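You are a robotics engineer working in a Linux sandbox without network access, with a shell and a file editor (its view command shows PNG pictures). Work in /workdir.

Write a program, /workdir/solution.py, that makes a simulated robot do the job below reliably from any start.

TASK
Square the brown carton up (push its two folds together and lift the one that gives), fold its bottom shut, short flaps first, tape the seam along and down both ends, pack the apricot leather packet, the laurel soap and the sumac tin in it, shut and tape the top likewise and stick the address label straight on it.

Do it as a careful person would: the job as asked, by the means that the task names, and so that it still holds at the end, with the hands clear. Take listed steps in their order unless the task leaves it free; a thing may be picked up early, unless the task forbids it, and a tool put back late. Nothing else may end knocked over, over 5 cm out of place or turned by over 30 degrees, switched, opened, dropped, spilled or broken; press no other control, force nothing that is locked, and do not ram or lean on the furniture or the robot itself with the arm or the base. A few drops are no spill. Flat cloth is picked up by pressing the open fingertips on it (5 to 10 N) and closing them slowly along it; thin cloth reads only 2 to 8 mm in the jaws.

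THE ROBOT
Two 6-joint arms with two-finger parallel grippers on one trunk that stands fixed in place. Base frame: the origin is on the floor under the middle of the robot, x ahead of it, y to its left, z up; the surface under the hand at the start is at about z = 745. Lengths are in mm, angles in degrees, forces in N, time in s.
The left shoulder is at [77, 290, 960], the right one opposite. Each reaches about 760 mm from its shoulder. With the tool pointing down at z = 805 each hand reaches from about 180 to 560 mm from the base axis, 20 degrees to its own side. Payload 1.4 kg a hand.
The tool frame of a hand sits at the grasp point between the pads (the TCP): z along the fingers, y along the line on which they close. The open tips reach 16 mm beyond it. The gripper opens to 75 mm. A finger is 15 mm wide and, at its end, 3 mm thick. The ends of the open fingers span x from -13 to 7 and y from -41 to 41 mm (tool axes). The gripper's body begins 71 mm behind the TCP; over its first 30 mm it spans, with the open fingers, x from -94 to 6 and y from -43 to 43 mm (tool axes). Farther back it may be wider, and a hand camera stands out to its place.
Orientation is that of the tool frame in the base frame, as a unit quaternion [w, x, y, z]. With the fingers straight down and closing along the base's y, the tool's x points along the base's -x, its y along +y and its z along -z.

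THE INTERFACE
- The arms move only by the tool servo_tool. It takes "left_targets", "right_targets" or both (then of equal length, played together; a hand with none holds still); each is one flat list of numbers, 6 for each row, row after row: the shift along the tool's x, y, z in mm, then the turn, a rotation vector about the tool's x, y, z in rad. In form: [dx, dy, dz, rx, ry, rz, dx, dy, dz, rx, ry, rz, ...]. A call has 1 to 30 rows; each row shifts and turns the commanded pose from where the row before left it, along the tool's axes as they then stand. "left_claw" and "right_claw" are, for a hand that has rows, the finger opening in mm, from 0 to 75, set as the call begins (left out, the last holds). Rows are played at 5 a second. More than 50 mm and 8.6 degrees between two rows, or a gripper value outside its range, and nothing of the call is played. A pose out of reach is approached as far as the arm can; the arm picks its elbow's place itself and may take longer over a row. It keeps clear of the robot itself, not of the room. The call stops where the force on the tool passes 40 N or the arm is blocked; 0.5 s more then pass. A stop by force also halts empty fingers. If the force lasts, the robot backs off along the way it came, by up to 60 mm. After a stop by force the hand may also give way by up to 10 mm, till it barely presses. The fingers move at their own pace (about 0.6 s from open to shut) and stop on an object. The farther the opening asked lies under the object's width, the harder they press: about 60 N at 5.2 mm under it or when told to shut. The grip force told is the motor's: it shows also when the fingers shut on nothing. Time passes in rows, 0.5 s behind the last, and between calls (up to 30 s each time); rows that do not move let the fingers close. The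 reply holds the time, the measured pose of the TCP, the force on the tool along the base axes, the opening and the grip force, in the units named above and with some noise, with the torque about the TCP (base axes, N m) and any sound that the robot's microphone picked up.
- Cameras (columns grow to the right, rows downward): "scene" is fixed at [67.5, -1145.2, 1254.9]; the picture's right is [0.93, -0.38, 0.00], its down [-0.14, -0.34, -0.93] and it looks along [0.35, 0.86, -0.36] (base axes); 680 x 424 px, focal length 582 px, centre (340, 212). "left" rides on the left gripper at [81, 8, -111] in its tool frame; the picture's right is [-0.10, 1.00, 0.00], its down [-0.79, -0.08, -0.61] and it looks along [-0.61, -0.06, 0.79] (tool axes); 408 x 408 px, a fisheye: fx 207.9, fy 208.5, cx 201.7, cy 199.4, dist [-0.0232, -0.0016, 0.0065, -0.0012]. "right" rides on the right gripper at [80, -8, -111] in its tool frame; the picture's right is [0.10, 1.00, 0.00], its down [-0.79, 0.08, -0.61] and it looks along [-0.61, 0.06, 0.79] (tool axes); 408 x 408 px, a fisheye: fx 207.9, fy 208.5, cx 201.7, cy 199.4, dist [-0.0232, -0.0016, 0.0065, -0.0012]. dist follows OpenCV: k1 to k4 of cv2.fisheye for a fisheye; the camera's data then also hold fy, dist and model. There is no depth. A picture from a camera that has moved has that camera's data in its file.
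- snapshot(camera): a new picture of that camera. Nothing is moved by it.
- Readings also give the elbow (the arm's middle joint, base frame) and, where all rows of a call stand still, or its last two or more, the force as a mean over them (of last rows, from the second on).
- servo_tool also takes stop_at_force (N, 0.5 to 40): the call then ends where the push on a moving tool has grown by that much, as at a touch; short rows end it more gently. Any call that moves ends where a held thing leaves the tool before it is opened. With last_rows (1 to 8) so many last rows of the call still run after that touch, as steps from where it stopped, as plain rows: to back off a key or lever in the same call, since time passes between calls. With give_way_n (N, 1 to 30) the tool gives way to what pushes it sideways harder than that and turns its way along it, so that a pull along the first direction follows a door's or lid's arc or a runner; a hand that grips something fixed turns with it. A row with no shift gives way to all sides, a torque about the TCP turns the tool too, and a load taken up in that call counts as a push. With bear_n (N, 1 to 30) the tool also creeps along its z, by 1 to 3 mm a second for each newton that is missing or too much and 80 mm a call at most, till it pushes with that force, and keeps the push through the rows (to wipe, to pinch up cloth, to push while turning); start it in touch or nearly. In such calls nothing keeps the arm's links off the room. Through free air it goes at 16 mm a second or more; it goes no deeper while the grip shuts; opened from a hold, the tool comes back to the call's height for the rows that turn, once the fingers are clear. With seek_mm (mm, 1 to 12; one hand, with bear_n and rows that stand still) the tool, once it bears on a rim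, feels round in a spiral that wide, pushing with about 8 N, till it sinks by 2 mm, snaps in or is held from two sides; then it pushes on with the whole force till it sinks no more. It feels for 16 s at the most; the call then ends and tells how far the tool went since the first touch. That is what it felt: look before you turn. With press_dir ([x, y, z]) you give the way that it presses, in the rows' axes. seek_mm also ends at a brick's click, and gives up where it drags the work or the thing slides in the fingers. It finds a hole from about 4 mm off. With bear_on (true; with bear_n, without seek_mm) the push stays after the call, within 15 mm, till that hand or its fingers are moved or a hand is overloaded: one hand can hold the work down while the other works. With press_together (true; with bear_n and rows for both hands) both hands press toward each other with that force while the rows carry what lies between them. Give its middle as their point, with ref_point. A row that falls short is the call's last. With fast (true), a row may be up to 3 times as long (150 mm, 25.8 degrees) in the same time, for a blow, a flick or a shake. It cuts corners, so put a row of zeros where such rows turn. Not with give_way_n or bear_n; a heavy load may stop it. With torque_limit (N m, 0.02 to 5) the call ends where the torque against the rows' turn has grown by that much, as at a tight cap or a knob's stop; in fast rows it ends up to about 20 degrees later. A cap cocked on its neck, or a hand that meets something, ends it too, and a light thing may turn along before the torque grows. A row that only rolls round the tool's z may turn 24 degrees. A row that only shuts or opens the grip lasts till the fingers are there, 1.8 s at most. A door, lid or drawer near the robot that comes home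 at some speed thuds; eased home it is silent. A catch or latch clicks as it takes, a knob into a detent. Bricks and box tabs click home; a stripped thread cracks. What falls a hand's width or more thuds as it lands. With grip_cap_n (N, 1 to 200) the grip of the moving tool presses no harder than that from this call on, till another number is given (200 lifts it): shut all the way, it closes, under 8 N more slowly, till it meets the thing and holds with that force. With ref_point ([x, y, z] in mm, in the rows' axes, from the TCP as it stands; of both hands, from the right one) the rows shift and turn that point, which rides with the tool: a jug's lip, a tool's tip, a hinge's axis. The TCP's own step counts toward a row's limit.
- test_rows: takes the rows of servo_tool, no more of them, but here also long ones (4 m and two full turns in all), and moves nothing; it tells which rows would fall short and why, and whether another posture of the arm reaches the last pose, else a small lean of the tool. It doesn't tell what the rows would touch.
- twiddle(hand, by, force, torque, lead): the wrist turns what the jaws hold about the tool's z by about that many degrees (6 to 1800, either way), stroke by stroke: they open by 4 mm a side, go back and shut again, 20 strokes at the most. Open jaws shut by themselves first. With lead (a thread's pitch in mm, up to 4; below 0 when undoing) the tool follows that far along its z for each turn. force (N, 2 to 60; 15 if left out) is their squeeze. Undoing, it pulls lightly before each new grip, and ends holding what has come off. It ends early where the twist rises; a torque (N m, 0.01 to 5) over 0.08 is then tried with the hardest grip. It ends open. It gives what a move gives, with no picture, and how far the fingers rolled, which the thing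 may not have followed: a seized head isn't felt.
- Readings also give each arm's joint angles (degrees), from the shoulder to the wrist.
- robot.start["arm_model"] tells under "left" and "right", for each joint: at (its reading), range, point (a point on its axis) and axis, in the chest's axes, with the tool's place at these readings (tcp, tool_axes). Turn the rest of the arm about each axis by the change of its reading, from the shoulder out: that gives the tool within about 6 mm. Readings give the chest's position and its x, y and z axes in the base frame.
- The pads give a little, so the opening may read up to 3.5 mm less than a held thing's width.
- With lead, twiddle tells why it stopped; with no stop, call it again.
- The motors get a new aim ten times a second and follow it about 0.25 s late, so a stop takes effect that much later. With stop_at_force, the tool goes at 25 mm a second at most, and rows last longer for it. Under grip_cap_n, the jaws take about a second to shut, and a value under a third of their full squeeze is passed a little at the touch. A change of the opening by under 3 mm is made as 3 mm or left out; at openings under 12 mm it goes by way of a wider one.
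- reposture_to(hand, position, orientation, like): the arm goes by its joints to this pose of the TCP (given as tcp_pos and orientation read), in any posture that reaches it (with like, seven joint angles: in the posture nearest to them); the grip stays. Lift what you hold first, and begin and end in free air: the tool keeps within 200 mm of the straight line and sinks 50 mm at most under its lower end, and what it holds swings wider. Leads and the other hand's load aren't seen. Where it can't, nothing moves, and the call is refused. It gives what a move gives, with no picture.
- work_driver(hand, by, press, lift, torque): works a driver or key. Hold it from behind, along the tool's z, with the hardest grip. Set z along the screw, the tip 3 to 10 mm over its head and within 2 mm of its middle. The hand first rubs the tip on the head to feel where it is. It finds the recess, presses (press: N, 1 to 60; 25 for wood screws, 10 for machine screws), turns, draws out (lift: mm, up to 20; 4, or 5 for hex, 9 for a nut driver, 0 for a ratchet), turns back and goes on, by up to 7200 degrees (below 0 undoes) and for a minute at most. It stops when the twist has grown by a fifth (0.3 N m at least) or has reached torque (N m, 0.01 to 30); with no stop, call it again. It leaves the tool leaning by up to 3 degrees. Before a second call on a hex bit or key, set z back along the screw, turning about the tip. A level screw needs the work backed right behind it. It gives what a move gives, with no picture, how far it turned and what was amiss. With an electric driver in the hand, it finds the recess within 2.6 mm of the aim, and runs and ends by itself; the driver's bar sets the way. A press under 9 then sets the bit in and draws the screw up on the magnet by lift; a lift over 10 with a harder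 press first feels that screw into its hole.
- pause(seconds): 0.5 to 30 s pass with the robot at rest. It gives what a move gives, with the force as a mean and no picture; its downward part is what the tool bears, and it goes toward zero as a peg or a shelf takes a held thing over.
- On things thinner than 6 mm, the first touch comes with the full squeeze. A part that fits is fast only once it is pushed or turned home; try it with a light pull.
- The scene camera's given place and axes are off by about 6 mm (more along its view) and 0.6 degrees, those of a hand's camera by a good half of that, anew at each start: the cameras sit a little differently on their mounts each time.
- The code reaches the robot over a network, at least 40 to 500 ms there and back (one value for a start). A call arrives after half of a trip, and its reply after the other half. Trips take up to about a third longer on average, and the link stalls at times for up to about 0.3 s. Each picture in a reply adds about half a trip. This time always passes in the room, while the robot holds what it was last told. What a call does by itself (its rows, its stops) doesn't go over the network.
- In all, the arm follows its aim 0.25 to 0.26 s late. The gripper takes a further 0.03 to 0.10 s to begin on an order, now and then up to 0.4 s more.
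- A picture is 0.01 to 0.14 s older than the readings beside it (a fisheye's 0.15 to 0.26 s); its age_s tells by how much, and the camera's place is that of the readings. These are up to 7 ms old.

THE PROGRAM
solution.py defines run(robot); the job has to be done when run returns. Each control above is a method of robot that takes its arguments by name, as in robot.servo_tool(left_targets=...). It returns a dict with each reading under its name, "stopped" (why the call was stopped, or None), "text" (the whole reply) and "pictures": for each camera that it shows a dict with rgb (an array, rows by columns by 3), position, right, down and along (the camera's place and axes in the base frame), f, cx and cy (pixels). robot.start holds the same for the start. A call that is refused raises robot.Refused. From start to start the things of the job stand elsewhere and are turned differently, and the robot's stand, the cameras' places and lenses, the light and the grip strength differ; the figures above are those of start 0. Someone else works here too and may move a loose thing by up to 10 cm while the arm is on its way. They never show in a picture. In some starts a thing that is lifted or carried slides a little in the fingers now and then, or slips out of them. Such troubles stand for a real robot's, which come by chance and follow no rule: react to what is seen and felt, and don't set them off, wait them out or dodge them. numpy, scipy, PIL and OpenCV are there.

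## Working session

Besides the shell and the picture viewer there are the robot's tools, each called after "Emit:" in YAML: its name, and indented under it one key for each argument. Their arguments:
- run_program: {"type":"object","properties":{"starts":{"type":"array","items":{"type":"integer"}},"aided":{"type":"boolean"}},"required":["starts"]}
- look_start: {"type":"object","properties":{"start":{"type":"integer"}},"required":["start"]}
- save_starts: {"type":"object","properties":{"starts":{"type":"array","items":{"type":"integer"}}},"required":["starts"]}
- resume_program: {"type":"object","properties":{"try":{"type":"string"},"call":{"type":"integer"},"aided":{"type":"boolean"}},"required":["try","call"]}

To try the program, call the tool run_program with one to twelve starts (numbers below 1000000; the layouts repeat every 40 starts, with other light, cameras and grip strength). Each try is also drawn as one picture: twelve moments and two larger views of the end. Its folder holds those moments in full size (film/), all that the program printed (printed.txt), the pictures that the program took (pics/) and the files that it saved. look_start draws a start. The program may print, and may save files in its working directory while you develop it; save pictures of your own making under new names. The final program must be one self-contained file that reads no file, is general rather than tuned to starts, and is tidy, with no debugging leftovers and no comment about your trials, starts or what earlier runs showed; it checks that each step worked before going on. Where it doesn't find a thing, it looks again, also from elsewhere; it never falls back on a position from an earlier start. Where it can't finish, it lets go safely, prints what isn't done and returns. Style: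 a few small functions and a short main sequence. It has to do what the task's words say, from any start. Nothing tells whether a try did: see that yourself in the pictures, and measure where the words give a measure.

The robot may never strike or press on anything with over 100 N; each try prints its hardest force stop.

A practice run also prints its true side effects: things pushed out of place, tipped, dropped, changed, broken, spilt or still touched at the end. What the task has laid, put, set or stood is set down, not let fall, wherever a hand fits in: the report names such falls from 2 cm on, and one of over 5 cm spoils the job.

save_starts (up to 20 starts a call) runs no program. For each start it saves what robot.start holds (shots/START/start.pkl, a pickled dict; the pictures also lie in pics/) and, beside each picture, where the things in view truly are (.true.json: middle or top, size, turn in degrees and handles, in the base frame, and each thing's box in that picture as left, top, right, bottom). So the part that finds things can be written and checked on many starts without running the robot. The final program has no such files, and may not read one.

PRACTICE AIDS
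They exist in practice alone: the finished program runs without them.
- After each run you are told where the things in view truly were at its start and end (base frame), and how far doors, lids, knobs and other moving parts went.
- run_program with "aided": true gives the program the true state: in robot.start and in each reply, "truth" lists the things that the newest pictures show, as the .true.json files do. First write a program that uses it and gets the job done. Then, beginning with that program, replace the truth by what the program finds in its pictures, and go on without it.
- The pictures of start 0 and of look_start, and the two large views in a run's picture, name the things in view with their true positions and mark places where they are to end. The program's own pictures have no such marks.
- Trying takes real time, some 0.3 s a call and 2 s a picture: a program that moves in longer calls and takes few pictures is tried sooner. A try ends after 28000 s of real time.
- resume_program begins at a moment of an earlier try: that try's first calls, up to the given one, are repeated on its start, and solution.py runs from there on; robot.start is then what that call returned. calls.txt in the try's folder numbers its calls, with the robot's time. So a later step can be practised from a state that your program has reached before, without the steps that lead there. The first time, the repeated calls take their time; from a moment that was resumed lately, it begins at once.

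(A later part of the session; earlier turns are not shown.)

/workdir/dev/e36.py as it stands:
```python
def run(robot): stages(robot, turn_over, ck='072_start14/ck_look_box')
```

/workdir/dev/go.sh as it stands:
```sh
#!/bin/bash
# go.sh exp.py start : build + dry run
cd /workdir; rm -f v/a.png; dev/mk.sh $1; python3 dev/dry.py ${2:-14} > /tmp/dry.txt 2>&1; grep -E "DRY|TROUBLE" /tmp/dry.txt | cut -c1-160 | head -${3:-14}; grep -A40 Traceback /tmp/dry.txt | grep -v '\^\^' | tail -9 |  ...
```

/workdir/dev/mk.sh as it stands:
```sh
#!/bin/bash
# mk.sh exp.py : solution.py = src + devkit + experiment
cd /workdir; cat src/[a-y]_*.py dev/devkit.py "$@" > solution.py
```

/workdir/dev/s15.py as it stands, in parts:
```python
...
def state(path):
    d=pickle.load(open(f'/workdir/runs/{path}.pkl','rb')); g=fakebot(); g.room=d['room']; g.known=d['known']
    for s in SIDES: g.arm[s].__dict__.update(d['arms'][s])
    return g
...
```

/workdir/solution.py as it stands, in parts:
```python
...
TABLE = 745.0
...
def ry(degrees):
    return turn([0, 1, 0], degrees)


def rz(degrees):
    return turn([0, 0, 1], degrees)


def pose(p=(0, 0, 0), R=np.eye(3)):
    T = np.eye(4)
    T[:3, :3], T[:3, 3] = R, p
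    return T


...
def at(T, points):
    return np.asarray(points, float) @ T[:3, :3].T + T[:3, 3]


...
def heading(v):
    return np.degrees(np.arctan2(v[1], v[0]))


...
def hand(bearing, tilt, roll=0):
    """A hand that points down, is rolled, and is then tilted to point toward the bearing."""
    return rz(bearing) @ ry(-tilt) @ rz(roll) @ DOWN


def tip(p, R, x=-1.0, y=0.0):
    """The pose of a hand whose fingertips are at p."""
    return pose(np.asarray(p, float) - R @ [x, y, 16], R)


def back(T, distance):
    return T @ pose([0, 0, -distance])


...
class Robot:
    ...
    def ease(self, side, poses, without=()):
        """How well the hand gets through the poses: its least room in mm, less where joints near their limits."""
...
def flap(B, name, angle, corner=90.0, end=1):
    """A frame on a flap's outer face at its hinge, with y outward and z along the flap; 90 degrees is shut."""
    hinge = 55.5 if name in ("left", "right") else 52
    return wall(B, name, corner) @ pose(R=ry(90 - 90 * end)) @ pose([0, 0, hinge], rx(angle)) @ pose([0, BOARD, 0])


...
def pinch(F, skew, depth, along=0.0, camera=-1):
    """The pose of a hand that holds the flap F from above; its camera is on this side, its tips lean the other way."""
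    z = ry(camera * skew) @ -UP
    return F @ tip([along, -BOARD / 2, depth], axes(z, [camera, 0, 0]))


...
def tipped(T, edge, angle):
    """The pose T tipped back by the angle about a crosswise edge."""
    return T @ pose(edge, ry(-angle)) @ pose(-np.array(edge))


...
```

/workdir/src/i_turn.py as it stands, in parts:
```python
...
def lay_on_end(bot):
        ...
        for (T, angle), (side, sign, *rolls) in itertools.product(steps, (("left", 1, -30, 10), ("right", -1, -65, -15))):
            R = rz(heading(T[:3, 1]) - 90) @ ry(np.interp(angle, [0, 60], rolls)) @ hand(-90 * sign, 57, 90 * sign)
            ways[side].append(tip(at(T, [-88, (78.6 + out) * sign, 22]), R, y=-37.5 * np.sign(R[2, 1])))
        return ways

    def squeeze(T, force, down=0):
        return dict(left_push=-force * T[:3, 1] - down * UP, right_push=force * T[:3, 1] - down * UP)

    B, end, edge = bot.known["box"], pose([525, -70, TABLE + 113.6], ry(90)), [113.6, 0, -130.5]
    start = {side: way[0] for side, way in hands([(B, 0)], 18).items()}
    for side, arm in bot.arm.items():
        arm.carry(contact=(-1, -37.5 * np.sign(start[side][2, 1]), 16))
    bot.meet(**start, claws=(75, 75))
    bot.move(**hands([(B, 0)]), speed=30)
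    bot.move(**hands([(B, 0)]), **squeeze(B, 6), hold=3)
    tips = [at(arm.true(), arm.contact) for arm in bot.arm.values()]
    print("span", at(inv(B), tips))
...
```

```bash
cd /workdir && cat src/f_square.py src/g_fold.py
```

```text
# ---------------------------------------------------------------- squaring the carton up

def facing(C, bearing, tilt, roll=0):
    """A hand's orientation, with its bearing counted from the way the lying carton's top points."""
    return C[:3, :3] @ hand(90 + bearing, tilt, roll)


def see_flat(bot):
    C = bot.known["carton"]
    views = [peek(bot, side, at(C, [u, -20, 0]), 300) for side, u in zip(SIDES, (-30, 190))]
    C, score, quality = find(views, "carton", near=C[:2, 3], reach=(330, 400))
    if score < 0.8 or quality < 0.35:
        raise Trouble("the flat carton is not to be seen")
    note(bot, "carton", pose([*C[:2, 3], TABLE], C[:3, :3]))
    return bot.known["carton"]


def roomy_place(bot, C):
    """The place near C where the flat carton lies within easy reach and has room beside its folds."""
    rim = outline([lying(75, 0, 10, 370, 262, 0)])[0]
    folds = [[-124, 0, 10], [-140, 0, 80], [275, 0, 10], [290, 0, 70]]
    best = (-np.inf, C)
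    for x, dy, yaw in itertools.product(range(440, 521, 10), range(-90, 91, 10), range(-105, -74, 5)):
        T = pose([x, C[1, 3] + dy, TABLE], rz(yaw))
        room = bot.spaces(at(T, np.vstack([folds, rim])), ("table", "carton"))
        score = min(room[4:].min(), 12) * 3 + np.minimum(room[:4], [22, 50, 22, 50]).sum()
        score -= 0.2 * abs(x - 480) + 0.5 * abs(yaw + 90) + 0.03 * abs(T[1, 3] - 40)
        score -= max(325 - at(T, [125, -143, 0])[0], 0)
        best = max(best, (score, T), key=lambda pair: pair[0])
    return best[1]


def slide_flat(bot, C, to):
    """Presses on the flat carton with both hands and slides it."""
    def hands(T, z):
        return {side: tip(at(T, [u, -20, z]), hand(bot.arm[side].bearing(at(C, [u, 0, 0])) / 2, 20))
                for side, u in zip(SIDES, (-30, 190))}

    bot.meet(**hands(C, 50), claws=(50, 50))
    bot.move(**hands(C, 11), speed=60)
    bot.move(**hands(C, 11), left_push=-4 * UP, right_push=-4 * UP, hold=1)
    ways = {side: hands(to, 0)[side][:3, 3] - T[:3, 3] for side, T in hands(C, 0).items()}
    drag = {side + "_push": 3.2 * way / max(np.linalg.norm(way), 15) - 4 * UP for side, way in ways.items()}
    bot.move(**hands(blend(C, to, 0.15), 11), **drag, speed=30)
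    bot.move(**hands(to, 11), speed=40, hold=2)
    bot.move(**hands(to, 11), left_push=0 * UP, right_push=0 * UP, hold=1)
    bot.move(**hands(to, 60))
    note(bot, "carton", to)


def lay_out(bot):
    """Slides the flat carton to where both hands can work on it."""
    to = roomy_place(bot, bot.known["carton"])
    for _ in range(3):
        C = see_flat(bot)
        off, turned = gap(C, to)
        if off < 12 and turned < 4:
            return
        slide_flat(bot, C, to)
    see_flat(bot)


def pinch_back_flap(bot, C):
    """Hooks a finger under the upper long flap where it overhangs, pinches it and bends it up."""
    def hook(v, z, opening=28, tilt=48):
        R = facing(C, 15, tilt, -90)
        return tip(at(C, [125, v, z]), R, y=-np.sign(R[2, 1]) * (opening / 2 + 1.5))

    def press(z):
        return tip(at(C, [70, 5, z]), facing(C, -25, 25))

    right = bot.arm["right"]
    bot.meet(press(50), hook(-143, 45), (50, 28))
    bot.move(left=press(22), right=hook(-143, 12))
    bot.move(left=press(9), right=hook(-143, -2), speed=30)
    bot.move(left=press(9), right=hook(-143, -2), left_push=-20 * UP, right_push=-2 * UP, hold=2)
    z = right.true()[2, 3] - hook(-143, 0)[2, 3]
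    bot.move(right=hook(-142, z + 2), right_push=0 * UP, speed=20)
    bot.move(right=hook(-126, z + 2), speed=20)
    bot.move(right=hook(-123, z + 7), right_push=6 * C[:3, 1], speed=10)
    bot.move(right=hook(-123, z + 12, 4), right_claw=0, right_push=4 * C[:3, 1] + 2 * UP, speed=15, hold=3)
    print("z", z, "width", right.width)
    for angle in (15, 30, 45, 60):
        along, normal = rx(-angle) @ [0, -1, 0], C[:3, :3] @ rx(-angle) @ UP
        bot.move(right=hook(-55.5 + 68 * along[1], z + 6 + 68 * along[2], 4, min(48, 90 - angle)),
                 right_push=5 * normal, speed=15)
    return z


def crack_open(bot):
    """Lifts the upper wall by its flap, so that the folds are no longer dead flat."""
    def grip(depth, corner=0):
        p = [125, -55.5, z + 9] + rx(-44) @ [0, -depth, 0] + ry(-corner) @ [150, 0, 0] - [150, 0, 0]
        return tip(at(C, p), facing(C, 5, 46, -90))

    def fold(height):
        return tip(at(C, [-104, -40, height]), C[:3, :3] @ rz(90) @ rx(-25) @ hand(0, 10))

    C = bot.known["carton"]
    z = pinch_back_flap(bot, C)
    bot.move(right=grip(68), right_push=0 * UP, speed=20)
    bot.grip("right", 14)
    bot.move(right=grip(40), speed=30)
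    print("deep", bot.grip("right", 0))
    bot.move(left=back(bot.arm["left"].goal, 30), left_push=0 * UP, left_claw=0)
    bot.move(left=[fold(40), fold(15)])
    bot.move(left=fold(5), left_push=-6 * UP, speed=30)
    for corner in (15, 30, 48):
        bot.move(right=grip(40, corner), right_push=2 * C[:3, :3] @ ry(-corner) @ UP, speed=30)
    snap(bot, "lifted")
    bot.move(right=grip(40, 18), right_push=0 * UP, speed=40)
    bot.grip("right", 30)
    bot.move(right=back(bot.arm["right"].goal, 50), left=fold(60), left_push=0 * UP, speed=60)
    see_tube(bot, C, 7)


def see_tube(bot, C, corner, spread=8):
    """Measures where the carton lies on its front wall, how far it is open and how far its flap is bent."""
    def model(x):
        return panels(tube(moved(C, x), corner + x[4]), (0, 0, -29 + x[5], 0), (0, 0, 0, 0), corner + x[4])

    bot.room["carton"] = model(np.zeros(6))
    views = [peek(bot, side, at(tube(C, corner), [u, 0, 90]), 300) for side, u in zip(SIDES, (-60, 60))]
    x, quality = fit(views, model, (spread, spread, spread / 2, 2, spread / 2, 8))
    bot.known.update(carton=moved(C, x * [1, 1, 1, 0, 0, 0]), corner=corner + x[4], bent=-29 + x[5])
    bot.room["carton"] = model(x)
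    return quality


def push_folds(bot):
    """Pushes the two folds together and lifts the right one over, far enough for the walls to stay square."""
    def left(u, z, lean):
        return tip(at(C, [u, 0, z]), C[:3, :3] @ ry(-lean) @ hand(90, 10))

    def right(corner, lean, slide=0.0):
        R = C[:3, :3] @ ry(-lean) @ hand(90, 15)
        edge = [110 + slide + BOARD * np.sin(np.radians(corner)), 5, BOARD + 2] + ry(-corner) @ [150, 0, 0]
        return pose(at(C, edge) - R @ [-1, 4.5, -2], R)

    C, start = bot.known["carton"], bot.known["corner"]
    bot.meet(left(-126, 40, 5), shifted(right(start, 10, 14), 45 * UP), (0, 0))
    bot.move(left=left(-124, 0, 5), right=right(start, 10, 12), speed=40)
    bot.move(left=left(-114, 1, 5), right=right(start, 10), speed=20)
    for corner, force, lean, over in ((start + 2, 7, 5, 10), (20, 9, 5, 12), (40, 7, 5, 18), (65, 5.3, 15, 28),
                                      (92, 4.7, 35, 38)):
        push = force * C[:3, :3] @ unit(ry(-corner) @ [150, 0, 0] + [220, 0, 0])
        slide = 130 * (1 - np.cos(np.radians(corner))) * (corner > 30)
        bot.move(left=left(slide - 114, 1 if corner < 30 else 4, lean), right=right(corner, over, slide),
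                 left_push=push * [1, 1, 0], right_push=-push, speed=40)
        snap(bot, corner)
    bot.move(left=left(slide - 114, 4, 35), right=right(96, 40, slide), left_push=0 * UP,
             right_push=-3.5 * C[:3, 0] - 8 * UP, speed=10)
    bot.move(left=[left(slide - 150, 50, 35), left(slide - 270, 190, 25)])
    for corner, side, down in ((110, 1.8, 8), (130, 1, 7), (148, 0, 6)):
        bot.move(right=right(corner, 40, slide), right_push=-side * C[:3, 0] - down * UP, speed=40, hold=2)
    snap(bot, "over")
    bot.move(right=[right(corner, 40, slide) for corner in (130, 110, 90)], right_push=0 * UP, speed=60)
    bot.move(right=shifted(right(90, 30, slide + 30), 30 * UP))
    see_tube(bot, C @ pose([slide - 30, 0, 0]), 89, 16)


# ---------------------------------------------------------------- standing the carton up and folding its flaps

def pinch(F, skew, depth, along=0.0, camera=-1):
    """The pose of a hand that holds the flap F from above; its camera is on this side, its tips lean the other way."""
    z = ry(camera * skew) @ -UP
    return F @ tip([along, -BOARD / 2, depth], axes(z, [camera, 0, 0]))


def note_box(bot, B, upper, lower=None, corner=None):
    known = bot.known
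    known.update(box=B, upper=np.array(upper, float), lower=known["lower"] if lower is None else lower,
                 corner=known["corner"] if corner is None else corner)
    bot.room["carton"] = panels(B, known["upper"], known["lower"], known["corner"])


def see_box(bot, sides=SIDES, spread=8, bend=6):
    """Measures where the carton stands, how square it is and how its upper flaps stand."""
    def model(x):
        return panels(moved(B, x), upper + x[5:], lower, corner + x[4])

    B, upper, lower, corner = (bot.known[key] for key in ("box", "upper", "lower", "corner"))
    views = look_round(bot, at(B, [0, 0, 50]), sides)
    x, quality = fit(views, model, (spread, spread, spread / 2, 2, 4, *[bend] * 4))
    note_box(bot, moved(B, x), upper + x[5:], corner=corner + x[4])
    return quality


def stand_up(bot):
    """Takes the carton by its bent flap and stands it on its top flaps, bottom up."""
    def holding(B, sag=0):
        return pinch(flap(B, "left", bent - sag, corner), 38, 38)

    corner, bent = bot.known["corner"], bot.known["bent"]
    start, end = tube(bot.known["carton"], corner), pose([385, -78, TABLE + 130.5], rz(14))
    bot.meet(back(holding(start), 70), REST, (50, None))
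    bot.move(left=holding(start), speed=60)
    print("grip", bot.grip("left", 0, 6, grip_cap_n=30))
    bot.arm["left"].carry(0.8, at(inv(holding(start)), start[:3, 3]))
    way, turns = [], [heading(B[:3, 0]) for B in (start, end)]
    for s in np.linspace(0, 1, 9):
        B = pose(blend(start, end, s)[:3, 3] + np.sin(np.pi * s) * np.array([-40, 60, 0]),
                 rz(turns[0] + s ** 1.5 * (turns[1] - turns[0])) @ rx(90 - 90 * s))
        B[2, 3] = TABLE + 30 + np.abs(B[2, :3]) @ [114, 79, 131]
        way.append(holding(B, 4 * s))
    bot.move(left=way, speed=100, spin=25, hold=3)
    bot.move(left=shifted(holding(end, 2), 3 * UP), speed=30)
    bot.arm["left"].carry()
    bot.move(left=shifted(holding(end), 2 * UP), hold=2)
    bot.grip("left", 40, grip_cap_n=200)
    bot.move(left=back(holding(end), 60))
    note_box(bot, end, (0, 0, bent, 0), (0, 0, 0, 0))
    see_box(bot)


def hold_flap(bot, name, skew, camera, along=0):
    """Pinches an upper flap with the left hand, to keep the carton in its place."""
    B, upper, corner = (bot.known[key] for key in ("box", "upper", "corner"))
    grip = pinch(flap(B, name, upper[WALLS.index(name)], corner), skew, 41, along, camera)
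    bot.meet(back(grip, 60), REST, (34, None))
    bot.move(left=grip, speed=60)
    if bot.grip("left", 0, 5) < 1.5:
        raise Trouble(f"the {name} flap is not between the fingers")


def let_go(bot, side, width=34, away=60):
    bot.move(**{side: bot.arm[side].goal, side + "_push": 0 * UP})
    bot.grip(side, width)
    bot.move(**{side: back(bot.arm[side].goal, away)})
    bot.arm[side].carry()


def error(arm):
    """How far the point where the hand pushes lies from where it is meant to be."""
    return at(arm.true(), arm.contact) - at(arm.goal, arm.contact)


def bend(bot, side, name, turns, play=0):
    """Pushes a flap inward while the other hand holds the carton, keeps it there till it has set, and lets it back.

    The turns are the hand's bearing, tilt and roll at the start, half way and at the end. A short flap is pushed with
    shut fingers and folded far enough to spring back to level; a long one is pushed with one finger's pad.
    """
    def touch(angle):
        R = B[:3, :3] @ hand(*(np.interp(angle, [0, to / 2, to], values) for values in zip(*turns)))
        slack = play * np.clip((100 - angle) / 20, -1, 1) * np.clip(angle / 15, 0, 1) * B[:3, 0]
        return shifted(touching(flap(B, name, angle, corner), R, 56, 9 * short, finger, opening), give + slack)

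    def press(angle, aside=0):
        """Tells by how many degrees the flap lags."""
        F, force = flap(B, name, angle, corner), np.interp(angle - upper[k], [0, 22, 90, 155], [0, 4.6, 4.6, 3.6])
        down = np.interp(angle, [-10, 15, 50], [0, 1.5 if short else 3, 0])
        push = F[:3, :3] @ [aside, -force * (1 if short else 1.5) - more, -down]
        if holder.width < 10:
            holder.contact = at(inv(holder.goal), at(touch(angle), pusher.contact))
        if not bot.move(**{side: touch(angle), side + "_push": push, other(side): holder.goal,
                           other(side) + "_push": -push * [0.8, 0.8, 0]}, speed=45):
            raise Trouble(f"the {name} flap does not fold")
        moved_by = error(holder) * [1, 1, 0] - give
        give[:] += 0.7 * moved_by
        lag = (error(pusher) - moved_by) @ F[:3, 1]
        print(f"{angle:.0f}:{lag:.0f}", end=" ")
        return lag

    B, corner, upper = (bot.known[key] for key in ("box", "corner", "upper"))
    pusher, holder, k, more, give = bot.arm[side], bot.arm[other(side)], WALLS.index(name), 0, np.zeros(3)
    short, to, opening, finger = (True, 158, 0, 0) if k < 2 else (False, 90, 28, 1 if side == "left" else -1)
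    pusher.carry(contact=(-1, finger * opening / 2, 14))
    if pusher.width < 10 and gap(pusher.goal, touch(upper[k]))[0] < 40:
        bot.grip(side, opening)
    else:
        bot.go(side, back(touch(upper[k] - 10), 35), opening)
    bot.move(**{side: touch(upper[k] - 10)}, speed=60)
    for angle in [*np.linspace(upper[k] + 10, to, int((to - upper[k]) / 14)), to]:
        lag = press(angle)
        for aside in (2.5, -2.5, 4, -4):
            if 93 < angle < 125 and lag > 9:
                lag = press(angle, aside)
        more = np.clip(more + 0.08 * lag, -1.5, 2)
    bot.robot.pause(seconds=25)
    upper[k] = 0.6 * to
    note_box(bot, B, upper)
    way = [touch(angle) for angle in np.linspace(to, 0.6 * to - 12, 5)]
    bot.move(**{side: way[1], other(side): holder.goal}, left_push=0 * UP, right_push=0 * UP, speed=60)
    bot.move(**{side: way[2:] + [shifted(way[-1], 25 * UP)]}, speed=80)
    pusher.carry()
    snap(bot, "free")


def fold_short(bot):
    hold_flap(bot, "near", 44, 1, 18)
    bend(bot, "right", "far", [(4, 50, 0), (13, 19, 0), (0, 18, 0)])
    let_go(bot, "left")
    hold_flap(bot, "left", 20, -1)
    bend(bot, "right", "near", [(0, 10, 0)] * 3, play=4)


def fold_long(bot):
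    bend(bot, "right", "right", [(45, 32, -42)] * 3)
    B = bot.known["box"]
    stop = tip(at(B, [0, -85, 43]), B[:3, :3] @ hand(90, 37))
    bot.arm["right"].carry(contact=(-8, 0, 8))
    bot.go("right", shifted(stop, -25 * B[:3, 1]), 70)
    bot.move(right=stop, speed=50)
    bend(bot, "left", "left", [(-45, 30, 42)] * 3)
    bot.move(right=shifted(stop, -25 * B[:3, 1]))
    bot.arm["right"].carry()
    print(see_box(bot), bot.known["upper"], bot.known["corner"])
```

```bash
cd /workdir && cat src/h_tape.py; cat dev/util.py | head -120
```

```text
# ---------------------------------------------------------------- taping

ROLLER = np.array([103, -59, 34.0])
GUN_BALLS = [(0, 0, 34, 56), (103, -59, 22, 13), (103, -59, 46, 13), (70, -35, 12, 22), (70, -35, 45, 20),
             *[(x, -27.5, 32, 20) for x in (-90, -120, -150, -172)]]
HOLD = 22
GUN_GRIP = tip([-72, -27.5, 12], ry(-45) @ DOWN)


def see(bot, side, name, distance=260):
    """Looks for a thing where it was last seen."""
    T = bot.known[name]
    views = [peek(bot, side, T[:3, 3], distance, rolls) for rolls in ((40, 20, 0), (-40, -20, 0))]
    T, score, quality = find(views, name, near=T[:2, 3], reach=(260, 260))
    print(name, T[:3, 3], heading(T[:3, 0]), score, quality)
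    note(bot, name, pose([*T[:2, 3], TABLE], T[:3, :3]))
    return T


def hold_gun(bot, held):
    """Notes how the gun lies in the right hand."""
    bot.known["held"] = held
    bot.arm["right"].carry(4.0, at(held, [-10, -10, 30]), at(held, ROLLER), [(*at(held, b[:3]), b[3]) for b in GUN_BALLS])


def rolling(bot, x, z, angle):
    """The right hand's pose with the gun's roller at this place over the seam and its nose down by the angle."""
    return bot.known["box"] @ pose([x, 0, z], ry(angle) @ rx(90)) @ pose(-ROLLER) @ inv(bot.known["held"])


def handle_rim(view):
    """The outline of the gun's red handle, whose end fills the middle of the right camera's picture."""
    red = cv2.morphologyEx(np.uint8(shades(view)[..., 0] > 0.4), cv2.MORPH_OPEN, np.ones((5, 5)))
    rims = [rim for rim in cv2.findContours(red, cv2.RETR_EXTERNAL, cv2.CHAIN_APPROX_NONE)[0] if len(rim) > 250]
    if not rims or view.opening < 15:
        raise Trouble("the tape gun is not in the hand")
    return max(rims, key=cv2.contourArea)


def check_gun(bot):
    """Measures how far the gun has turned and slid in the fingers since it was gripped; returns the picture too."""
    def slid(x):
        return pose(R=ry(x[0] - 1)) @ held @ pose([x[1] - 1, 0, 0])

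    def misfit(x):
        return [cv2.pointPolygonTest(rim, uv, True) for uv in view.pixels(at(view.hand @ slid(x), points)).tolist()]

    view, (held, points), x = bot.look("right"), bot.known["gripped"], np.ones(2)
    rim = handle_rim(view)
    view.covered = [cv2.convexHull(rim)]
    for scale in (20, 2):
        x = least_squares(misfit, x, loss="cauchy", f_scale=scale, diff_step=0.05).x
    print("slid", x - 1)
    hold_gun(bot, slid(x))
    return abs(x[0] - 1), view


def lift_gun(bot):
    G = see(bot, "right", "gun")
    bot.go("right", shifted(G @ GUN_GRIP, 60 * UP), 50)
    bot.settle("right", shifted(G @ GUN_GRIP, 35 * UP))
    bot.move(right=G @ GUN_GRIP, speed=50, hold=2)
    bot.grip("right", 0, 7)
    view = bot.look("right")
    eye, held = inv(G) @ view.T, inv(view.hand) @ G
    rays = view.bearings(handle_rim(view)[::6, 0]) @ eye[:3, :3].T
    bot.known["gripped"] = held, rays * (-182 - eye[0, 3]) / rays[:, :1] + eye[:3, 3]
    hold_gun(bot, held)
    del bot.room["gun"]
    bot.move(right=shifted(G @ GUN_GRIP, 90 * UP), speed=60)
    bot.go("right", shifted(rolling(bot, 60, 50, 50), -170 * bot.known["box"][:3, 1]), hold=2)


def take_gun(bot):
    """Takes the gun by its handle and stands it up; takes it anew if it turns in the fingers."""
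    lift_gun(bot)
    for _ in range(3):
        if check_gun(bot)[0] < 2:
            return
        put_gun(bot)
        lift_gun(bot)


def put_gun(bot):
    """Lays the gun back where it lay."""
    G, arm = bot.known["gun"], bot.arm["right"]
    bot.go("right", shifted(G @ inv(bot.known["held"]), 70 * UP), hold=2)
    check_gun(bot)
    down = G @ inv(bot.known["held"])
    bot.move(right=shifted(down, 15 * UP), speed=50, hold=2)
    snap(bot, "over")
    bot.move(right=shifted(down, 2 * UP), speed=20, hold=1)
    arm.carry()
    bot.move(right=down, hold=3)
    snap(bot, "down")
    bot.grip("right", 50)
    bot.move(right=shifted(down, 70 * UP), speed=80)
    note(bot, "gun", G)


def hold_down(bot, x, bearing, tilt, steps):
    """Presses on the top with the left hand's open fingertips, one on each long flap."""
    def on(z):
        return tip(at(B, [x, 0, z]), B[:3, :3] @ hand(bearing, tilt), x=4)

    B = bot.known["box"]
    bot.go("left", on(steps[0][0] + 25), 75)
    bot.arm["left"].carry(contact=(4, 0, 16))
    for z, force in steps:
        bot.move(left=on(z), left_push=-force * UP, speed=30, hold=1)
    note_box(bot, B, [90] * 4)


def lift_off(bot):
    left = bot.arm["left"]
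    bot.move(left=left.goal, left_push=0 * UP, hold=1)
    bot.move(left=[shifted(left.goal, bot.known["box"][:3, :3] @ by) for by in ([-10, 10, 14], [-20, 140, 35])], speed=80)
    left.carry()


def roll(bot, x, z, angle, along=0, up=0, tries=1):
    """Leads the roller to a place over the seam with this push, and tells where it got to."""
    B, left, right, off = bot.known["box"], bot.arm["left"], bot.arm["right"], np.zeros(3)
    brace = dict(left=left.goal, left_push=B[:3, :3] @ [-0.4 * along, 0, -HOLD]) if left.push.any() else {}
    for _ in range(tries):
        aim = shifted(rolling(bot, x, z, angle), B[:3, :3] @ [-off[0], bot.known["aside"], -off[2]])
        if not bot.move(right=aim, right_push=B[:3, :3] @ [along, 0, up], speed=30, spin=15, hold=2, **brace):
            raise Trouble("the tape gun is stuck")
        got = at(inv(B) @ right.true(), right.contact)
        bot.known["aside"] = np.clip(bot.known["aside"] - 0.7 * got[1], -25, 25)
        off = (got - [x, 0, z]) * [along == 0, 0, up == 0] * 0.8
        print(bot.robot.n, np.array([x, z, angle]), got, right.felt() @ B[:3, :3])
    return got


def lay_tape(bot, where, way):
    """Presses the roller along the way, and listens for the tape coming off its roll."""
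    bot.heard = ""
    for x, z, angle, along, up in way:
        got = roll(bot, x, z, angle, along, up, 2 if up == 0 else 1)
        if np.abs(got - [x, 0, z]).max() > 22:
            raise Trouble(f"the roller has lost {where}")
    if "rip" not in bot.heard:
        print(f"no tape is laid on {where}")


def see_seam(bot):
    """Measures the carton from the hand that holds the gun, so that the arm's errors drop out."""
    def model(x):
        return panels(moved(B, x), [90] * 4, bot.known["lower"], bot.known["corner"])

    B = bot.known["box"]
    x, quality = fit([check_gun(bot)[1]], model, (7, 7, 1.5, 5))
    if quality < 0.3:
        raise Trouble("the seam is not to be seen")
    note_box(bot, moved(B, x), [90] * 4)


def tape_far_end(bot):
    hold_down(bot, -78, -25, 31, ((100, 0), (86, 5), (74, 9), (63, 13), (60, HOLD)))
    bot.go("right", rolling(bot, 160, 10, 66), hold=3)
    see_seam(bot)
    roll(bot, 138, 4, 73, tries=2)
    end = roll(bot, 126, 4, 76, -2, tries=2)[0]
    lay_tape(bot, "the far end", [(end - 3, z, angle, -5.5, 0) for z, angle in ((4, 76), (26, 72), (46, 68))])
    snap(bot, "far")
    roll(bot, end, 52, 65, -1)
    roll(bot, end + 2, 76, 64)
    return end - 11.5


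def tape_seam(bot, edge):
    for x in np.arange(edge - 12, edge - 40, -9):
        roll(bot, x, 80, 65, tries=2)
        top = roll(bot, x, 71, 65, up=-2)[2]
        if top > 62:
            break
    lay_tape(bot, "the top", [(x, top, 65, -1, -7), (x - 28, top, 66, -1.5, -9)])
    lift_off(bot)
    check_gun(bot)
    lay_tape(bot, "the top", [(x, top, angle, -0.5, -7.5) for x, angle in ((40, 50), (-30, 42), (-101, 42))])
    return top - 11.5


def tape_near_end(bot, top):
    hold_down(bot, 35, -70, 45, ((63, 0), (60, HOLD)))
    roll(bot, -108, top + 12, 41, up=-2)
    for x in (-130, -140, -150):
        roll(bot, x, top + 10, 40)
        if roll(bot, x, top - 9, 39)[2] < top + 3:
            break
    end = roll(bot, -127, top - 9, 39, 1.5, tries=2)[0]
    lay_tape(bot, "the near end", [(end + 2, top - down, angle, 5.5, 0) for down, angle in ((9, 39), (28, 39), (46, 40))])
    return end


def cut_tape(bot, end, top):
    """Draws some loose tape down the wall and tips the blade onto it; failing that, it parts as the gun leaves."""
    bot.heard = ""
    roll(bot, end - 4, top - 48, 41)
    roll(bot, end - 3, top - 78, 43, tries=2)
    for angle in (46, 49, 52):
        if "snap" not in bot.heard:
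            roll(bot, end - 1, top - 78, angle, 1)
    roll(bot, end - 18, top - 62, 46)
    roll(bot, end - 18, top + 50, 50)
    lift_off(bot)


def tape(bot):
    """Rolls one strip up the far wall, along the seam and down the near wall, and cuts it."""
    bot.known["aside"] = 0
    top = tape_seam(bot, tape_far_end(bot))
    cut_tape(bot, tape_near_end(bot, top), top)
import sys,json,glob,os
for _f in sorted(glob.glob('/workdir/src/[a-y]_*.py')): exec(compile(open(_f).read(),_f,'exec'))
import pickle
np.set_printoptions(precision=1, suppress=True, linewidth=200)
def start(st): return pickle.load(open(f'/workdir/shots/{st%40}/start.pkl','rb'))
def truth(st):
    T={}
    for c in ('scene','left','right'):
        for t in json.load(open(f'/workdir/shots/{st%40}/pics/000_{c}.true.json'))['things']: T[t['name']]=t
    return T
def line(im,v,A,B,f=1,col=(0,255,0)):
    uv=(v.pixels(np.linspace(A,B,20))+.5)*f-.5
    cv2.polylines(im,[np.round(np.clip(uv,-5000,5000)*16).astype(np.int32)],False,col,1,cv2.LINE_AA,4)
def big(v,f): return cv2.resize(v.rgb[:,:,::-1],None,fx=f,fy=f,interpolation=cv2.INTER_CUBIC if f>=1 else cv2.INTER_AREA)
def grid(ims,n):
    h=max(i.shape[0] for i in ims); w=max(i.shape[1] for i in ims)
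    ims=[cv2.copyMakeBorder(i,0,h-i.shape[0],0,w-i.shape[1],0) for i in ims]
    while len(ims)%n: ims.append(ims[0]*0)
    return np.vstack([np.hstack(ims[i:i+n]) for i in range(0,len(ims),n)])
def lastrun(k=-1): return sorted(glob.glob('/workdir/runs/*_start*'),key=lambda s:(int(s.split('/')[-1].split('_')[0]),os.path.getmtime(s)))[k]
def fix_arm(a):
    a.twist = np.zeros((6, 4, 4)); a.twist[:, :3, :3] = np.cross(np.eye(3), a.axis[:, None]); a.twist[:, :3, 3] = np.cross(a.point, a.axis)
    a.load = getattr(a, 'load', []); a.rise = getattr(a, 'rise', 0.); a.tint = getattr(a, 'tint', np.array([.24, .36, 4.58]))
def fakebot(st=14):
    return Robot(type('S',(),dict(start=start(st))))
def load(d=None):
    d=d or lastrun()
    if not d.startswith('/'): d=sorted(glob.glob('/workdir/runs/'+d+'*'))[0]
    L=pickle.load(open(d+'/log.pkl','rb'));arms={}
    for s in SIDES: arms[s]=Arm.__new__(Arm);arms[s].__dict__.update(L['arms'][s]);fix_arm(arms[s])
    V=[]
    for x in L['views']:
        v=View.__new__(View);v.__dict__.update(x);v.arm=arms.get(x['arm']);v.balls=getattr(v,'balls',[]);v.covered=getattr(v,'covered',[]);V.append(v)
    return V,arms,L['log']
def label(im,t):
    im=np.ascontiguousarray(im);cv2.putText(im,str(t),(4,16),0,.55,(0,0,0),3);cv2.putText(im,str(t),(4,16),0,.55,(0,255,255),1);return im
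def ortho(v,B,x0,x1,y0,y1,z,res=.5,step=20):
    X,Y=np.meshgrid(np.arange(x0,x1,res),np.arange(y1,y0,-res))
    im=cv2.remap(np.ascontiguousarray(v.rgb[:,:,::-1]),v.pixels(at(B,np.dstack([X,Y,X*0+z]))).astype(np.float32),None,cv2.INTER_CUBIC)
    for x in range(int(np.ceil(x0/step))*step,x1,step):
        for y in range(int(np.ceil(y0/step))*step,y1,step): cv2.circle(im,(int((x-x0)/res),int((y1-y)/res)),2 if x%100==0 and y%100==0 else 1,(255,255,0),-1)
        cv2.putText(im,str(x),(int((x-x0)/res)-10,10),0,.35,(255,255,255))
    for y in range(int(np.ceil(y0/step))*step,y1,step): cv2.putText(im,str(y),(0,int((y1-y)/res)+4),0,.35,(255,255,255))
    return im
def save(im,n='a'): cv2.imwrite(f'/workdir/v/{n}.png',im)
def sheet(d=None,n=4,crop=(100,60,560,424),f=.8,sel=None,name='a'):
    V,_,_=load(d);ims=[]
    for v in (V if sel is None else V[sel]):
        if v.arm is None: im=v.rgb[crop[1]:crop[3],crop[0]:crop[2],::-1]
        else: im=v.rgb[:crop[3]-crop[1],:,::-1]
        ims.append(label(cv2.resize(im,None,fx=f,fy=f,interpolation=cv2.INTER_AREA if f<1 else cv2.INTER_CUBIC),f"{v.n} {getattr(v,'tag','')}"))
    save(grid(ims,n),name)
def mosaic(V,x0,x1,y0,y1,z,res=1.,step=50):
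    X,Y=np.meshgrid(np.arange(x0,x1,res),np.arange(y1,y0,-res)); st=[]
    for v in V:
        if v.arm is None: continue
        uv=v.pixels(np.dstack([X,Y,X*0+z])).astype(np.float32)
        im=cv2.remap(v.rgb,uv,None,cv2.INTER_CUBIC).astype(np.float32); im[cv2.remap(v.clear(),uv,None,cv2.INTER_NEAREST)==0]=np.nan; st.append(im)
    import warnings; warnings.simplefilter('ignore')
    im=np.nan_to_num(np.nanmedian(np.array(st),0)).astype(np.uint8)[:,:,::-1].copy()
    for x in range(int(np.ceil(x0/step))*step,x1,step):
        for y in range(int(np.ceil(y0/step))*step,y1,step): cv2.circle(im,(int((x-x0)/res),int((y1-y)/res)),1,(255,255,0),-1)
        cv2.putText(im,str(x),(int((x-x0)/res)-10,10),0,.35,(255,255,255))
    for y in range(int(np.ceil(y0/step))*step,y1,step): cv2.putText(im,str(y),(0,int((y1-y)/res)+4),0,.35,(255,255,255))
    return im
STS=[0,1,5,8,9,11,14,18,21,33,35,37]
def alltruth(st,V=()):
    T=truth(st)
    for v in V:
        for t in v.truth or []: T[t['name']]=t
    if 'label feeder' not in T:
        t=T['address label']; T['label feeder']=dict(t,centre=at(pose(t['centre'],rz(t['yaw'])),[0,33,-38]))
    if 'brown carton' not in T:
        t=T['brown carton inside']; T['brown carton']=dict(t,centre=at(pose(t['top'],rz(t['yaw'])),[0,50,-76]))
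    return T

def resurvey(st,run='043'):
    """recalibrates a stored survey with the present model"""
    V,arms,_=load(f'{run}_start{st}'); H=[v for v in V if v.arm][:24]
    for v in H: a=v.arm; v.q=v.motors+a.sag(v.motors)-a.FLEX*(v.aim-v.motors-v.sense*a.DRAG)/a.GIVE-a.LAG*v.sense; v.place()
    n=calibrate(list(arms.values()),H); return H,arms,alltruth(st,V),n
def overlay(v,parts,f=2,col=(0,255,0),im=None):
    im=big(v,f) if im is None else im; P,t=outline(parts); ok=visible(v,P,parts)
    for p in (v.pixels(P[ok])+.5)*f-.5: cv2.circle(im,tuple(np.round(p*16).astype(int).tolist()),14,col,-1,cv2.LINE_AA,4)
    return im

def showfits(run=None,sel=None,f=1.,n=4,maxv=4):
    d=lastrun() if run is None else sorted(glob.glob('/workdir/runs/'+run+'*'))[0]
    V={v.n:v for v in load(d)[0]}; F=pickle.load(open(d+'/fits.pkl','rb')); ims=[]
    for i in (range(len(F)) if sel is None else sel):
        for k in F[i][0][:maxv]: ims.append(label(overlay(V[k],F[i][1],f)[:int(330*f)],f'{i}:{k}'))
    save(grid(ims,n))
def truebot(st):
    """a robot whose room comes from the truth of a start"""
    g=fakebot(st); T={}
    for d in sorted(glob.glob(f'/workdir/shots/{st%40}/pics/*.true.json')):
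        for t in json.load(open(d))['things']: T[t['name']]=t
    P=lambda t,o=(0,0,0):pose([*t.get('centre',t.get('top'))[:2],745],rz(t['yaw']))@pose(o)
    K=dict(carton=P(T['brown carton inside'],[0,50,0]),gun=P(T['red tape gun'],[23,7,0]) if 'red tape gun' in T else P(T['laurel soap'])@pose([0,0,0],rz(86))@pose([87,-120,0]),label=P(T['address label']),soap=P(T['laurel soap']),tin=P(T['sumac tin']),packet=P(T['apricot leather packet']))
    for n,X in K.items(): note(g,n,shifted(X,[-12,0,0]))
    k=g.known
    g.room["trays"]=[block(k["gun"]@pose([-21,37,6]),340,250,12),block(k["label"]@pose([0,-42,6]),180,300,12)]
    g.room['stand']=[block(pose([max(K['carton'][0,3]+190,660)-12,K['carton'][1,3]-75,745])@pose([0,0,0],ry(12))@pose([70,0,150]),160,440,330)]
    g.room['wall']=[block(pose([400,max(470,K['label'][1,3]+120,K['packet'][1,3]+60)+145,1000]),1600,200,1200)]
    for a in g.arm.values(): a.q=np.array(REST,float); a.goal=a.fk(a.q)
    return g
```

```bash
cd /workdir && cat dev/s26.py && cat dev/s15.py && cat dev/dry.py
```

```text
from util import *
g=truebot(14); g.known.update(lower=[90]*4,corner=90,upper=[0]*4); g.arm['left'].width=40
for x in (470,490,505,520):
  for yaw in (0,-8,6):
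    B=pose([x,-70,TABLE+113.6],rz(yaw)@ry(-90))
    print(x,yaw,[[round(g.ease('left',[H,back(H,48)],('carton','right'))) for sk in (-6,-12,-20,-28) for H in [pinch(flap(B,'left',0),sk,41,al)]] for al in (20,45)])
print([[round(g.ease('left',[H,back(H,55)],('carton','right'))) for sk in (10,15,20,25) for H in [pinch(flap(PLACE,'left',0),sk,41,al)]] for al in (20,45)])
from util import *
def state(path):
    d=pickle.load(open(f'/workdir/runs/{path}.pkl','rb')); g=fakebot(); g.room=d['room']; g.known=d['known']
    for s in SIDES: g.arm[s].__dict__.update(d['arms'][s])
    return g
def margin(a,q): lo,hi=a.limits(); return np.minimum(q-lo,hi-q).min()
if __name__=='__main__':
  g=state('067_start14/ck_take_gun'); L,R=g.arm['left'],g.arm['right']; hold_gun(g,inv(GUN_GRIP))
  for B,lo in ((g.known['box'],[0]*4),(pose([437,-70,TABLE+59.3],rz(14)),[90]*4)):
    g.known['lower']=lo; note_box(g,B,[90]*4)
    for name,path,xs in (('far',[(160,10,62),(126,6,75),(125,48,66),(100,75,52),(80,71,50)],(-70,-50,-30)),('near',[(-101,71,42),(-130,60,40),(-125,5,40),(-145,-14,68)],(-10,20,50))):
        qs=[]
        for p in path:
            T=rolling(g,*p)
            try: q=g.posture('right',T)
            except Trouble: q=R.ik(T,qs[-1])[0]; print('miss',p,R.ik(T,qs[-1])[1])
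            qs.append(q); R.q=q
        print(name,[round(margin(R,q)) for q in qs])
        for bear,tilt in ((-52,45),(-70,45),(-90,45),(-70,35),(-110,45)):
          out=[]
          for x in xs:
            L.width=75; T=tip(at(B,[x,0,61]),B[:3,:3]@hand(bear,tilt),x=4)
            try: L.q=g.posture('left',T)
            except Trouble: out.append('no'); continue
            out.append(f"{x}: m{margin(L,L.q):.0f} {(g.apart('right',np.array(qs))+10).round().astype(int)}")
          print('  ',bear,tilt,*out)
"""Dry run: kinematic stand-in for the robot, to catch unreachable poses."""
import sys,pickle,json,numpy as np,os
from scipy.spatial.transform import Rotation as Rot
ns={}; exec(compile(open('/workdir/solution.py').read(),'solution','exec'),ns)
ns['calibrate']=lambda a,v:9999
ST=int(sys.argv[1])%40
_aim=ns['Arm'].aim_for
def _dry_aim(s,row):
    w,s.weight=s.weight,0; a=_aim(s,np.r_[row[:6],0,0,0,row[9:]]); s.weight=w; return a
ns['Arm'].aim_for=_dry_aim
def _truth():
    T={}
    for c in ('scene','left','right'):
        for t in json.load(open(f'/workdir/shots/{ST}/pics/000_{c}.true.json'))['things']: T[t['name']]=t
    P=lambda t,o=(0,0,0):ns['pose']([*t.get('centre',t.get('top'))[:2],745],ns['rz'](t['yaw']))@ns['pose'](o)
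    return dict(carton=P(T['brown carton inside'],[0,50,0]),gun=P(T['red tape gun'],[23,7,0]) if 'red tape gun' in T else P(T['laurel soap'])@ns['pose']([0,0,0],ns['rz'](86))@ns['pose']([87,-120,0]),label=P(T['address label']),soap=P(T['laurel soap']),tin=P(T['sumac tin']),packet=P(T['apricot leather packet']))
TR=_truth(); BOT=[]
_init=ns['Robot'].__init__
def init(s,r): _init(s,r); BOT.append(s)
ns['Robot'].__init__=init
ns['find']=lambda views,name,**k:(BOT[-1].known.get(name,TR[name]),1.2,.6)
ns['fit']=lambda views,model,spread:(np.zeros(len(spread)),.6)
ns['learn_tint']=lambda *a:None
ns['spot']=lambda *a,**k:(1,ns['pose']([max(TR['carton'][0,3]+190,660),TR['carton'][1,3]-75,745]))
_sr=ns['survey_room']
def sr(bot,views):
    _sr(bot,views[:1]); bot.room['wall']=[ns['block'](ns['pose']([400,max(470,TR['label'][1,3]+120,TR['packet'][1,3]+60)+145,1000]),1600,200,1200)]
ns['survey_room']=sr
ns['handle_rim']=lambda v:np.array([[[150,100]],[[250,100]],[[250,250]],[[150,250]]],np.int32).repeat(6,0)
ns['check_gun']=lambda bot:(0,None)
ns['Robot'].heard=property(lambda s:'rip snap',lambda s,v:None)
class Fake:
    def __init__(s,st):
        s.start=pickle.load(open(f'/workdir/shots/{st%40}/start.pkl','rb')); s.r=dict(s.start); s.w=dict(left=75,right=75); s.n=0
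        s.K={h:ns['Arm'](s.start,h) for h in ('left','right')}
        s.T={h:s.K[h].told for h in s.K}; s.q={h:s.K[h].zero.copy() for h in s.K}
    def balls(s,h):
        F,p,d=s.K[h].chain(s.q[h]); w=s.w[h]/2
        L=[('cam',(81,8 if h=='left' else -8,-111),23),('stalk',(35,0,-118),10),('cyl',(-44,0,-130),30),('cyl',(-44,0,-100),32),('j5',(-44,0,-166),33)]
        L+=[('body',(x,y,-72),24) for x in (-18,-45,-73) for y in (-21,21)]+[('fing',(-1,k*w,10),6) for k in (-1,1)]+[('fing',(-15,k*(w+4),-22),16) for k in (-1,1)]+[('fing',(-30,k*(w+8),-48),20) for k in (-1,1)]
        B=[(n,ns['at'](F,c),r) for n,c,r in L]+[('j5m',p[4]+d[4]*10,36),('j4',p[3],38)]
        B+=[('fore',c,34) for c in np.linspace(p[2],p[3],6)]+[('upper',c,42) for c in np.linspace(p[1],p[2],6)]
        return B
    def servo_tool(s,**a):
        r=dict(s.r,pictures={},text=''); s.n+=1; said=set()
        def say(key,*t):
            if key not in said: said.add(key); print('DRY: call',s.n,key,*t)
        for h in s.K: s.w[h]=a.get(h+'_claw',s.w[h]); r[h+"_grip_width"]=s.K[h].width=max(s.w[h],3)
        rows={h:np.reshape(a[h+'_targets'],(-1,6)) for h in s.K if h+'_targets' in a}
        for i in range(len(next(iter(rows.values())))):
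            for h in rows:
                row=rows[h][i]
                assert np.linalg.norm(row[:3])<50 and np.linalg.norm(row[3:])<np.radians(8.6),row
                s.T[h]=s.T[h]@ns['pose'](row[:3],Rot.from_rotvec(row[3:]).as_matrix())
                s.q[h],e=s.K[h].ik(s.T[h],s.q[h])
                if e>6: say('short '+h,s.T[h][:3,3],s.q[h],round(e))
            B={h:s.balls(h) for h in s.K}
            for h in rows:
                for n,c,rad in B[h]:
                    if n not in ('upper','fore') and np.hypot(max(c[0]-165,0),max(c[2]-885,0))<rad: say('body '+h+' '+n,c.round(),s.T[h][:3,3].round())
                    if n!='fing' and c[2]-rad<735: say('table '+h+' '+n,c.round())
            for h in rows:
                cen,rr=s.K[h].balls(s.q[h])
                for name in BOT[-1].room:
                    if name in ('table','trunk','carton') or name in getattr(BOT[-1],'skip',()): continue
                    d=(BOT[-1].spaces(cen,[n for n in BOT[-1].room if n!=name])-rr).min()
                    if d<0: say('room '+h+' '+name,round(d),s.T[h][:3,3].round())
            g=min((np.linalg.norm(c-c2)-r1-r2,n,n2) for n,c,r1 in B['left'] for n2,c2,r2 in B['right'])
            if g[0]<12: say('arms '+g[1]+'-'+g[2],round(g[0]),s.T['left'][:3,3].round(),s.T['right'][:3,3].round())
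        for h in s.K:
            x,y,z,w=Rot.from_matrix(s.T[h][:3,:3]).as_quat()
            r[h+'_tcp_pos']=s.T[h][:3,3].copy(); r[h+'_orientation']=[w,x,y,z]; r[h+'_joint angles']=np.insert(s.q[h],2,0)
        s.r=r; return r
    def snapshot(s,camera): return dict(pictures={camera:s.start['pictures'][camera]},text='',stopped=None,truth=[])
    def pause(s,seconds): return s.r
ns['KNOWN'].update({k:dict(centre=[478,-118,756],now=0) for k in ('brown carton back wall','brown carton left wall')})
for c in ('scene','left','right'):
    for t in json.load(open(f'/workdir/shots/{int(sys.argv[1])%40}/pics/000_{c}.true.json'))['things']: ns['KNOWN'][t['name']]=t
f=Fake(int(sys.argv[1]))
_r=ns['restore']
def restore(robot,path):
    g,st=_r(robot,path); BOT.append(g)
    for h,a in g.arm.items(): a.sent=a.order(a.row());f.T[h]=a.sent;f.q[h]=a.motors;f.w[h]=a.width;f.n=g.robot.n
    return g,st
ns['restore']=restore
os.chdir('/tmp'); ns['run'](f)
```

```bash
cd /workdir && sed -i 's/pose(\[525, -70, TABLE + 113.6\], ry(90))/pose([512, -70, TABLE + 113.6], rz(-5) @ ry(90))/' src/i_turn.py && dev/go.sh dev/e36.py 14
```

```text
TROUBLE the left hand cannot reach [ 467.    6. 1026.]
built
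```

```bash
cd /workdir && tail -20 /tmp/dry.txt | cut -c1-200
```

```text
span [[-87.3  76.7  27.8]
 [-88.2 -78.5  27.7]]
315 grip l [278. -23. 906.] e[ 1. -2.  6.] a0 P[ 1.7 -2.9 -1.9] w75 r [ 316. -173.  905.] e[-0.  0.  6.] a0 P[1.5 0.8 0.2] w75
317 mid l [339.   4. 991.] e[1. 0. 4.] a0 P[ 0.9 -2.2 -1.2] w75 r [ 352. -153.  991.] e[1. 0. 4.] a1 P[ 1.3  1.2 -0.5] w75
319 up l [ 421.   17. 1011.] e[1. 0. 4.] a0 P[ 0.8 -1.5 -1. ] w75 r [ 407. -139. 1011.] e[1. 0. 4.] a1 P[ 1.1  0.9 -0.4] w75
TROUBLE the left hand cannot reach [ 467.    6. 1026.]
320 trouble l [ 421.   17. 1011.] e[1. 0. 4.] a0 P[ 0.8 -1.5 -1. ] w75 r [ 407. -139. 1011.] e[1. 0. 4.] a1 P[ 1.1  0.9 -0.4] w75
```

```bash
cd /workdir/dev && grep -n "end" ../runs/073_start14/solution.py 2>/dev/null | grep "TABLE + 113.6"; cat ../runs/073_start14/printed.txt | tail -30 | cut -c1-220; cat > s27.py <<'E'
from s15 import *
g=state('072_start14/ck_look_box')
for a in g.arm.values(): a.width=75
B=g.known['box']; edge=[113.6,0,-130.5]
def H(T,angle,side,sign,rolls,out=0,tilt=57):
    R = rz(heading(T[:3, 1]) - 90) @ ry(np.interp(angle, [0, 60], rolls)) @ hand(-90 * sign, tilt, 90 * sign)
    return tip(at(T, [-88, (78.6 + out) * sign, 22]), R, y=-37.5 * np.sign(R[2, 1]))
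for x in (490,505,520):
 for y in (-70,-45,-20):
  for yaw in (0,-6):
    end=pose([x,y,TABLE+113.6],rz(yaw)@ry(90)); out=[]
    for side,sign,r0,r1s in (('left',1,-30,(10,0,-10,-20)),('right',-1,-65,(-15,-25,-35))):
        out.append([round(g.ease(side,[H(tipped(end,edge,a),90,side,sign,(r0,r1)) for a in (30,15,0)]+[H(end,90,side,sign,(r0,r1),18)],('carton','left','right'))) for r1 in r1s])
    Bx=pose([x-20,y,TABLE+113.6],rz(yaw)@ry(-90)); g.arm['left'].width=40
    out.append([round(g.ease('left',[Hh,back(Hh,48)],('carton','right'))) for sk in (-12,-20) for Hh in [pinch(flap(Bx,'left',0),sk,41,20)]]); g.arm['left'].width=75
    print(x,y,yaw,*out)
E
python3 s27.py
```

```text
1433:    B, end, edge = bot.known["box"], pose([475, -75, TABLE + 113.6], ry(90)), [113.6, 0, -130.5]
span [[-89.2  78.9  20.4]
 [-87.4 -78.   22.7]]
315 grip l [276. -21. 898.] e[-1.  0. -2.] a0 P[-0.1 -2.6  3. ] w75 r [ 317. -172.  901.] e[0. 1. 1.] a0 P[-1.   6.1 -0.2] w75
      soap[ 360 -362  766]y-90t0 B93 Bb90 Bt0 C[ 407 -144  877]y15t90 Fb90 Ft1 L87 Lb91 Lt0 Rb93 acket[402 391 760]y-169t0 c tin[ 460 -366  763]y-94t0 eeder[433 223 787]y-169t0 label[427 255 825]y-169t0
317 mid l [314.  -5. 987.] e[-2. -0.  0.] a0 P[ 0.8 -4.8  1.4] w75 r [ 338. -162.  986.] e[ 1. -1. -0.] a0 P[ 0.   7.7 -1. ] w75
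     C[ 403 -145  918]y8t90
319 up l [ 374.    4. 1007.] e[-2. -0.  0.] a0 P[-0.2 -4.9  0.8] w75 r [ 376. -154. 1006.] e[ 1. -0. -0.] a1 P[ 0.6  7.1 -0.7] w75
     C[ 394 -144  905]y1t90 Rt0
321 15 l [438.   3. 979.] e[-2. -0. -0.] a0 P[-0.2 -4.   0.7] w75 r [ 440. -152.  978.] e[ 0.  2. -2.] a1 P[0.5 4.8 0.2] w75
     C[ 433 -141  873]y10t89 Rb92
323 end l [494.   3. 946.] e[-3. -1. -1.] a0 P[-2.4 -1.6  0.4] w75 r [ 498. -151.  944.] e[ 1.  3. -3.] a1 P[ 0.8  4.9 -0.9] w75
     C[ 465 -139  861]y148t87 Lb90
326 free l [501.  16. 986.] e[-2.  1. -1.] a1 P[-0.6  0.4  0.5] w75 r [ 485. -165.  985.] e[-0. -0. -0.] a0 P[ 0.6  0.4 -0.1] w75
     C[ 466 -140  858]y93t87
      fit [330, 332, 334, 336] [-20.9  -0.5   0.4   0.5  -2.3  -1.3  -4.9  -0.5   4.3] 0.35
0.34611394114000527 [454.1 -75.5 859.1]
  call 339 STOP ["left hand out of reach, approached as far as the arm can: row 27 (row 27: the arm would meet the robot's body; short by 21.0 mm and 2.0 degrees)"]
  call 340 STOP ["left hand out of reach, approached as far as the arm can: row 20 (row 20: the arm would meet the robot's body; short by 35.0 mm and 5.0 degrees)"]
  call 342 STOP ["left hand out of reach, approached as far as the arm can: row 17 (row 17: the arm would meet the robot's body; short by 3.0 mm and 1.0 degrees)"]
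TROUBLE the left hand was stopped on its way
343 trouble l [301.  41. 938.] e[-4. -0.  2.] a0 P[ 4.6 -0.6  0.4] w40 r [ 335. -125. 1037.] e[ 2.  1. -1.] a0 P[ 0.5  0.5 -1.3] w75
     Bt1 C[ 490 -161  858]y110t87 Lt2 R87 Rt1
490 -70 0 [-999, 78, 96, 104] [79, 79, 80] [-3, -7]
490 -70 -6 [-999, -999, 80, 92] [85, 88, 92] [8, 3]
490 -45 0 [-999, 68, 91, 99] [82, 84, 86] [-3, -7]
490 -45 -6 [-999, -999, 70, 88] [89, 94, 99] [8, 3]
490 -20 0 [-999, 56, 87, 93] [86, 89, 93] [-3, -7]
490 -20 -6 [-999, -999, 59, 84] [94, 101, 107] [8, 3]
505 -70 0 [-999, 47, 95, 103] [79, 79, 80] [12, 8]
505 -70 -6 [-999, -999, 48, 92] [85, 88, 92] [23, 18]
505 -45 0 [-999, 43, 91, 98] [82, 84, 86] [12, 8]
505 -45 -6 [-999, -999, 43, 87] [89, 94, 99] [23, 18]
505 -20 0 [-999, 31, 87, 93] [85, 89, 92] [12, 8]
505 -20 -6 [-999, -999, 32, 83] [94, 100, 107] [23, 18]
520 -70 0 [-999, -999, 94, 102] [69, 79, 80] [27, 23]
520 -70 -6 [-999, -999, -999, 91] [85, 88, 92] [38, 33]
520 -45 0 [-999, -999, 90, 97] [82, 84, 85] [27, 23]
520 -45 -6 [-999, -999, -999, 87] [89, 94, 99] [38, 33]
520 -20 0 [-999, -999, 86, 92] [85, 88, 92] [27, 23]
520 -20 -6 [-999, -999, -999, 83] [93, 100, 106] [38, 33]
```

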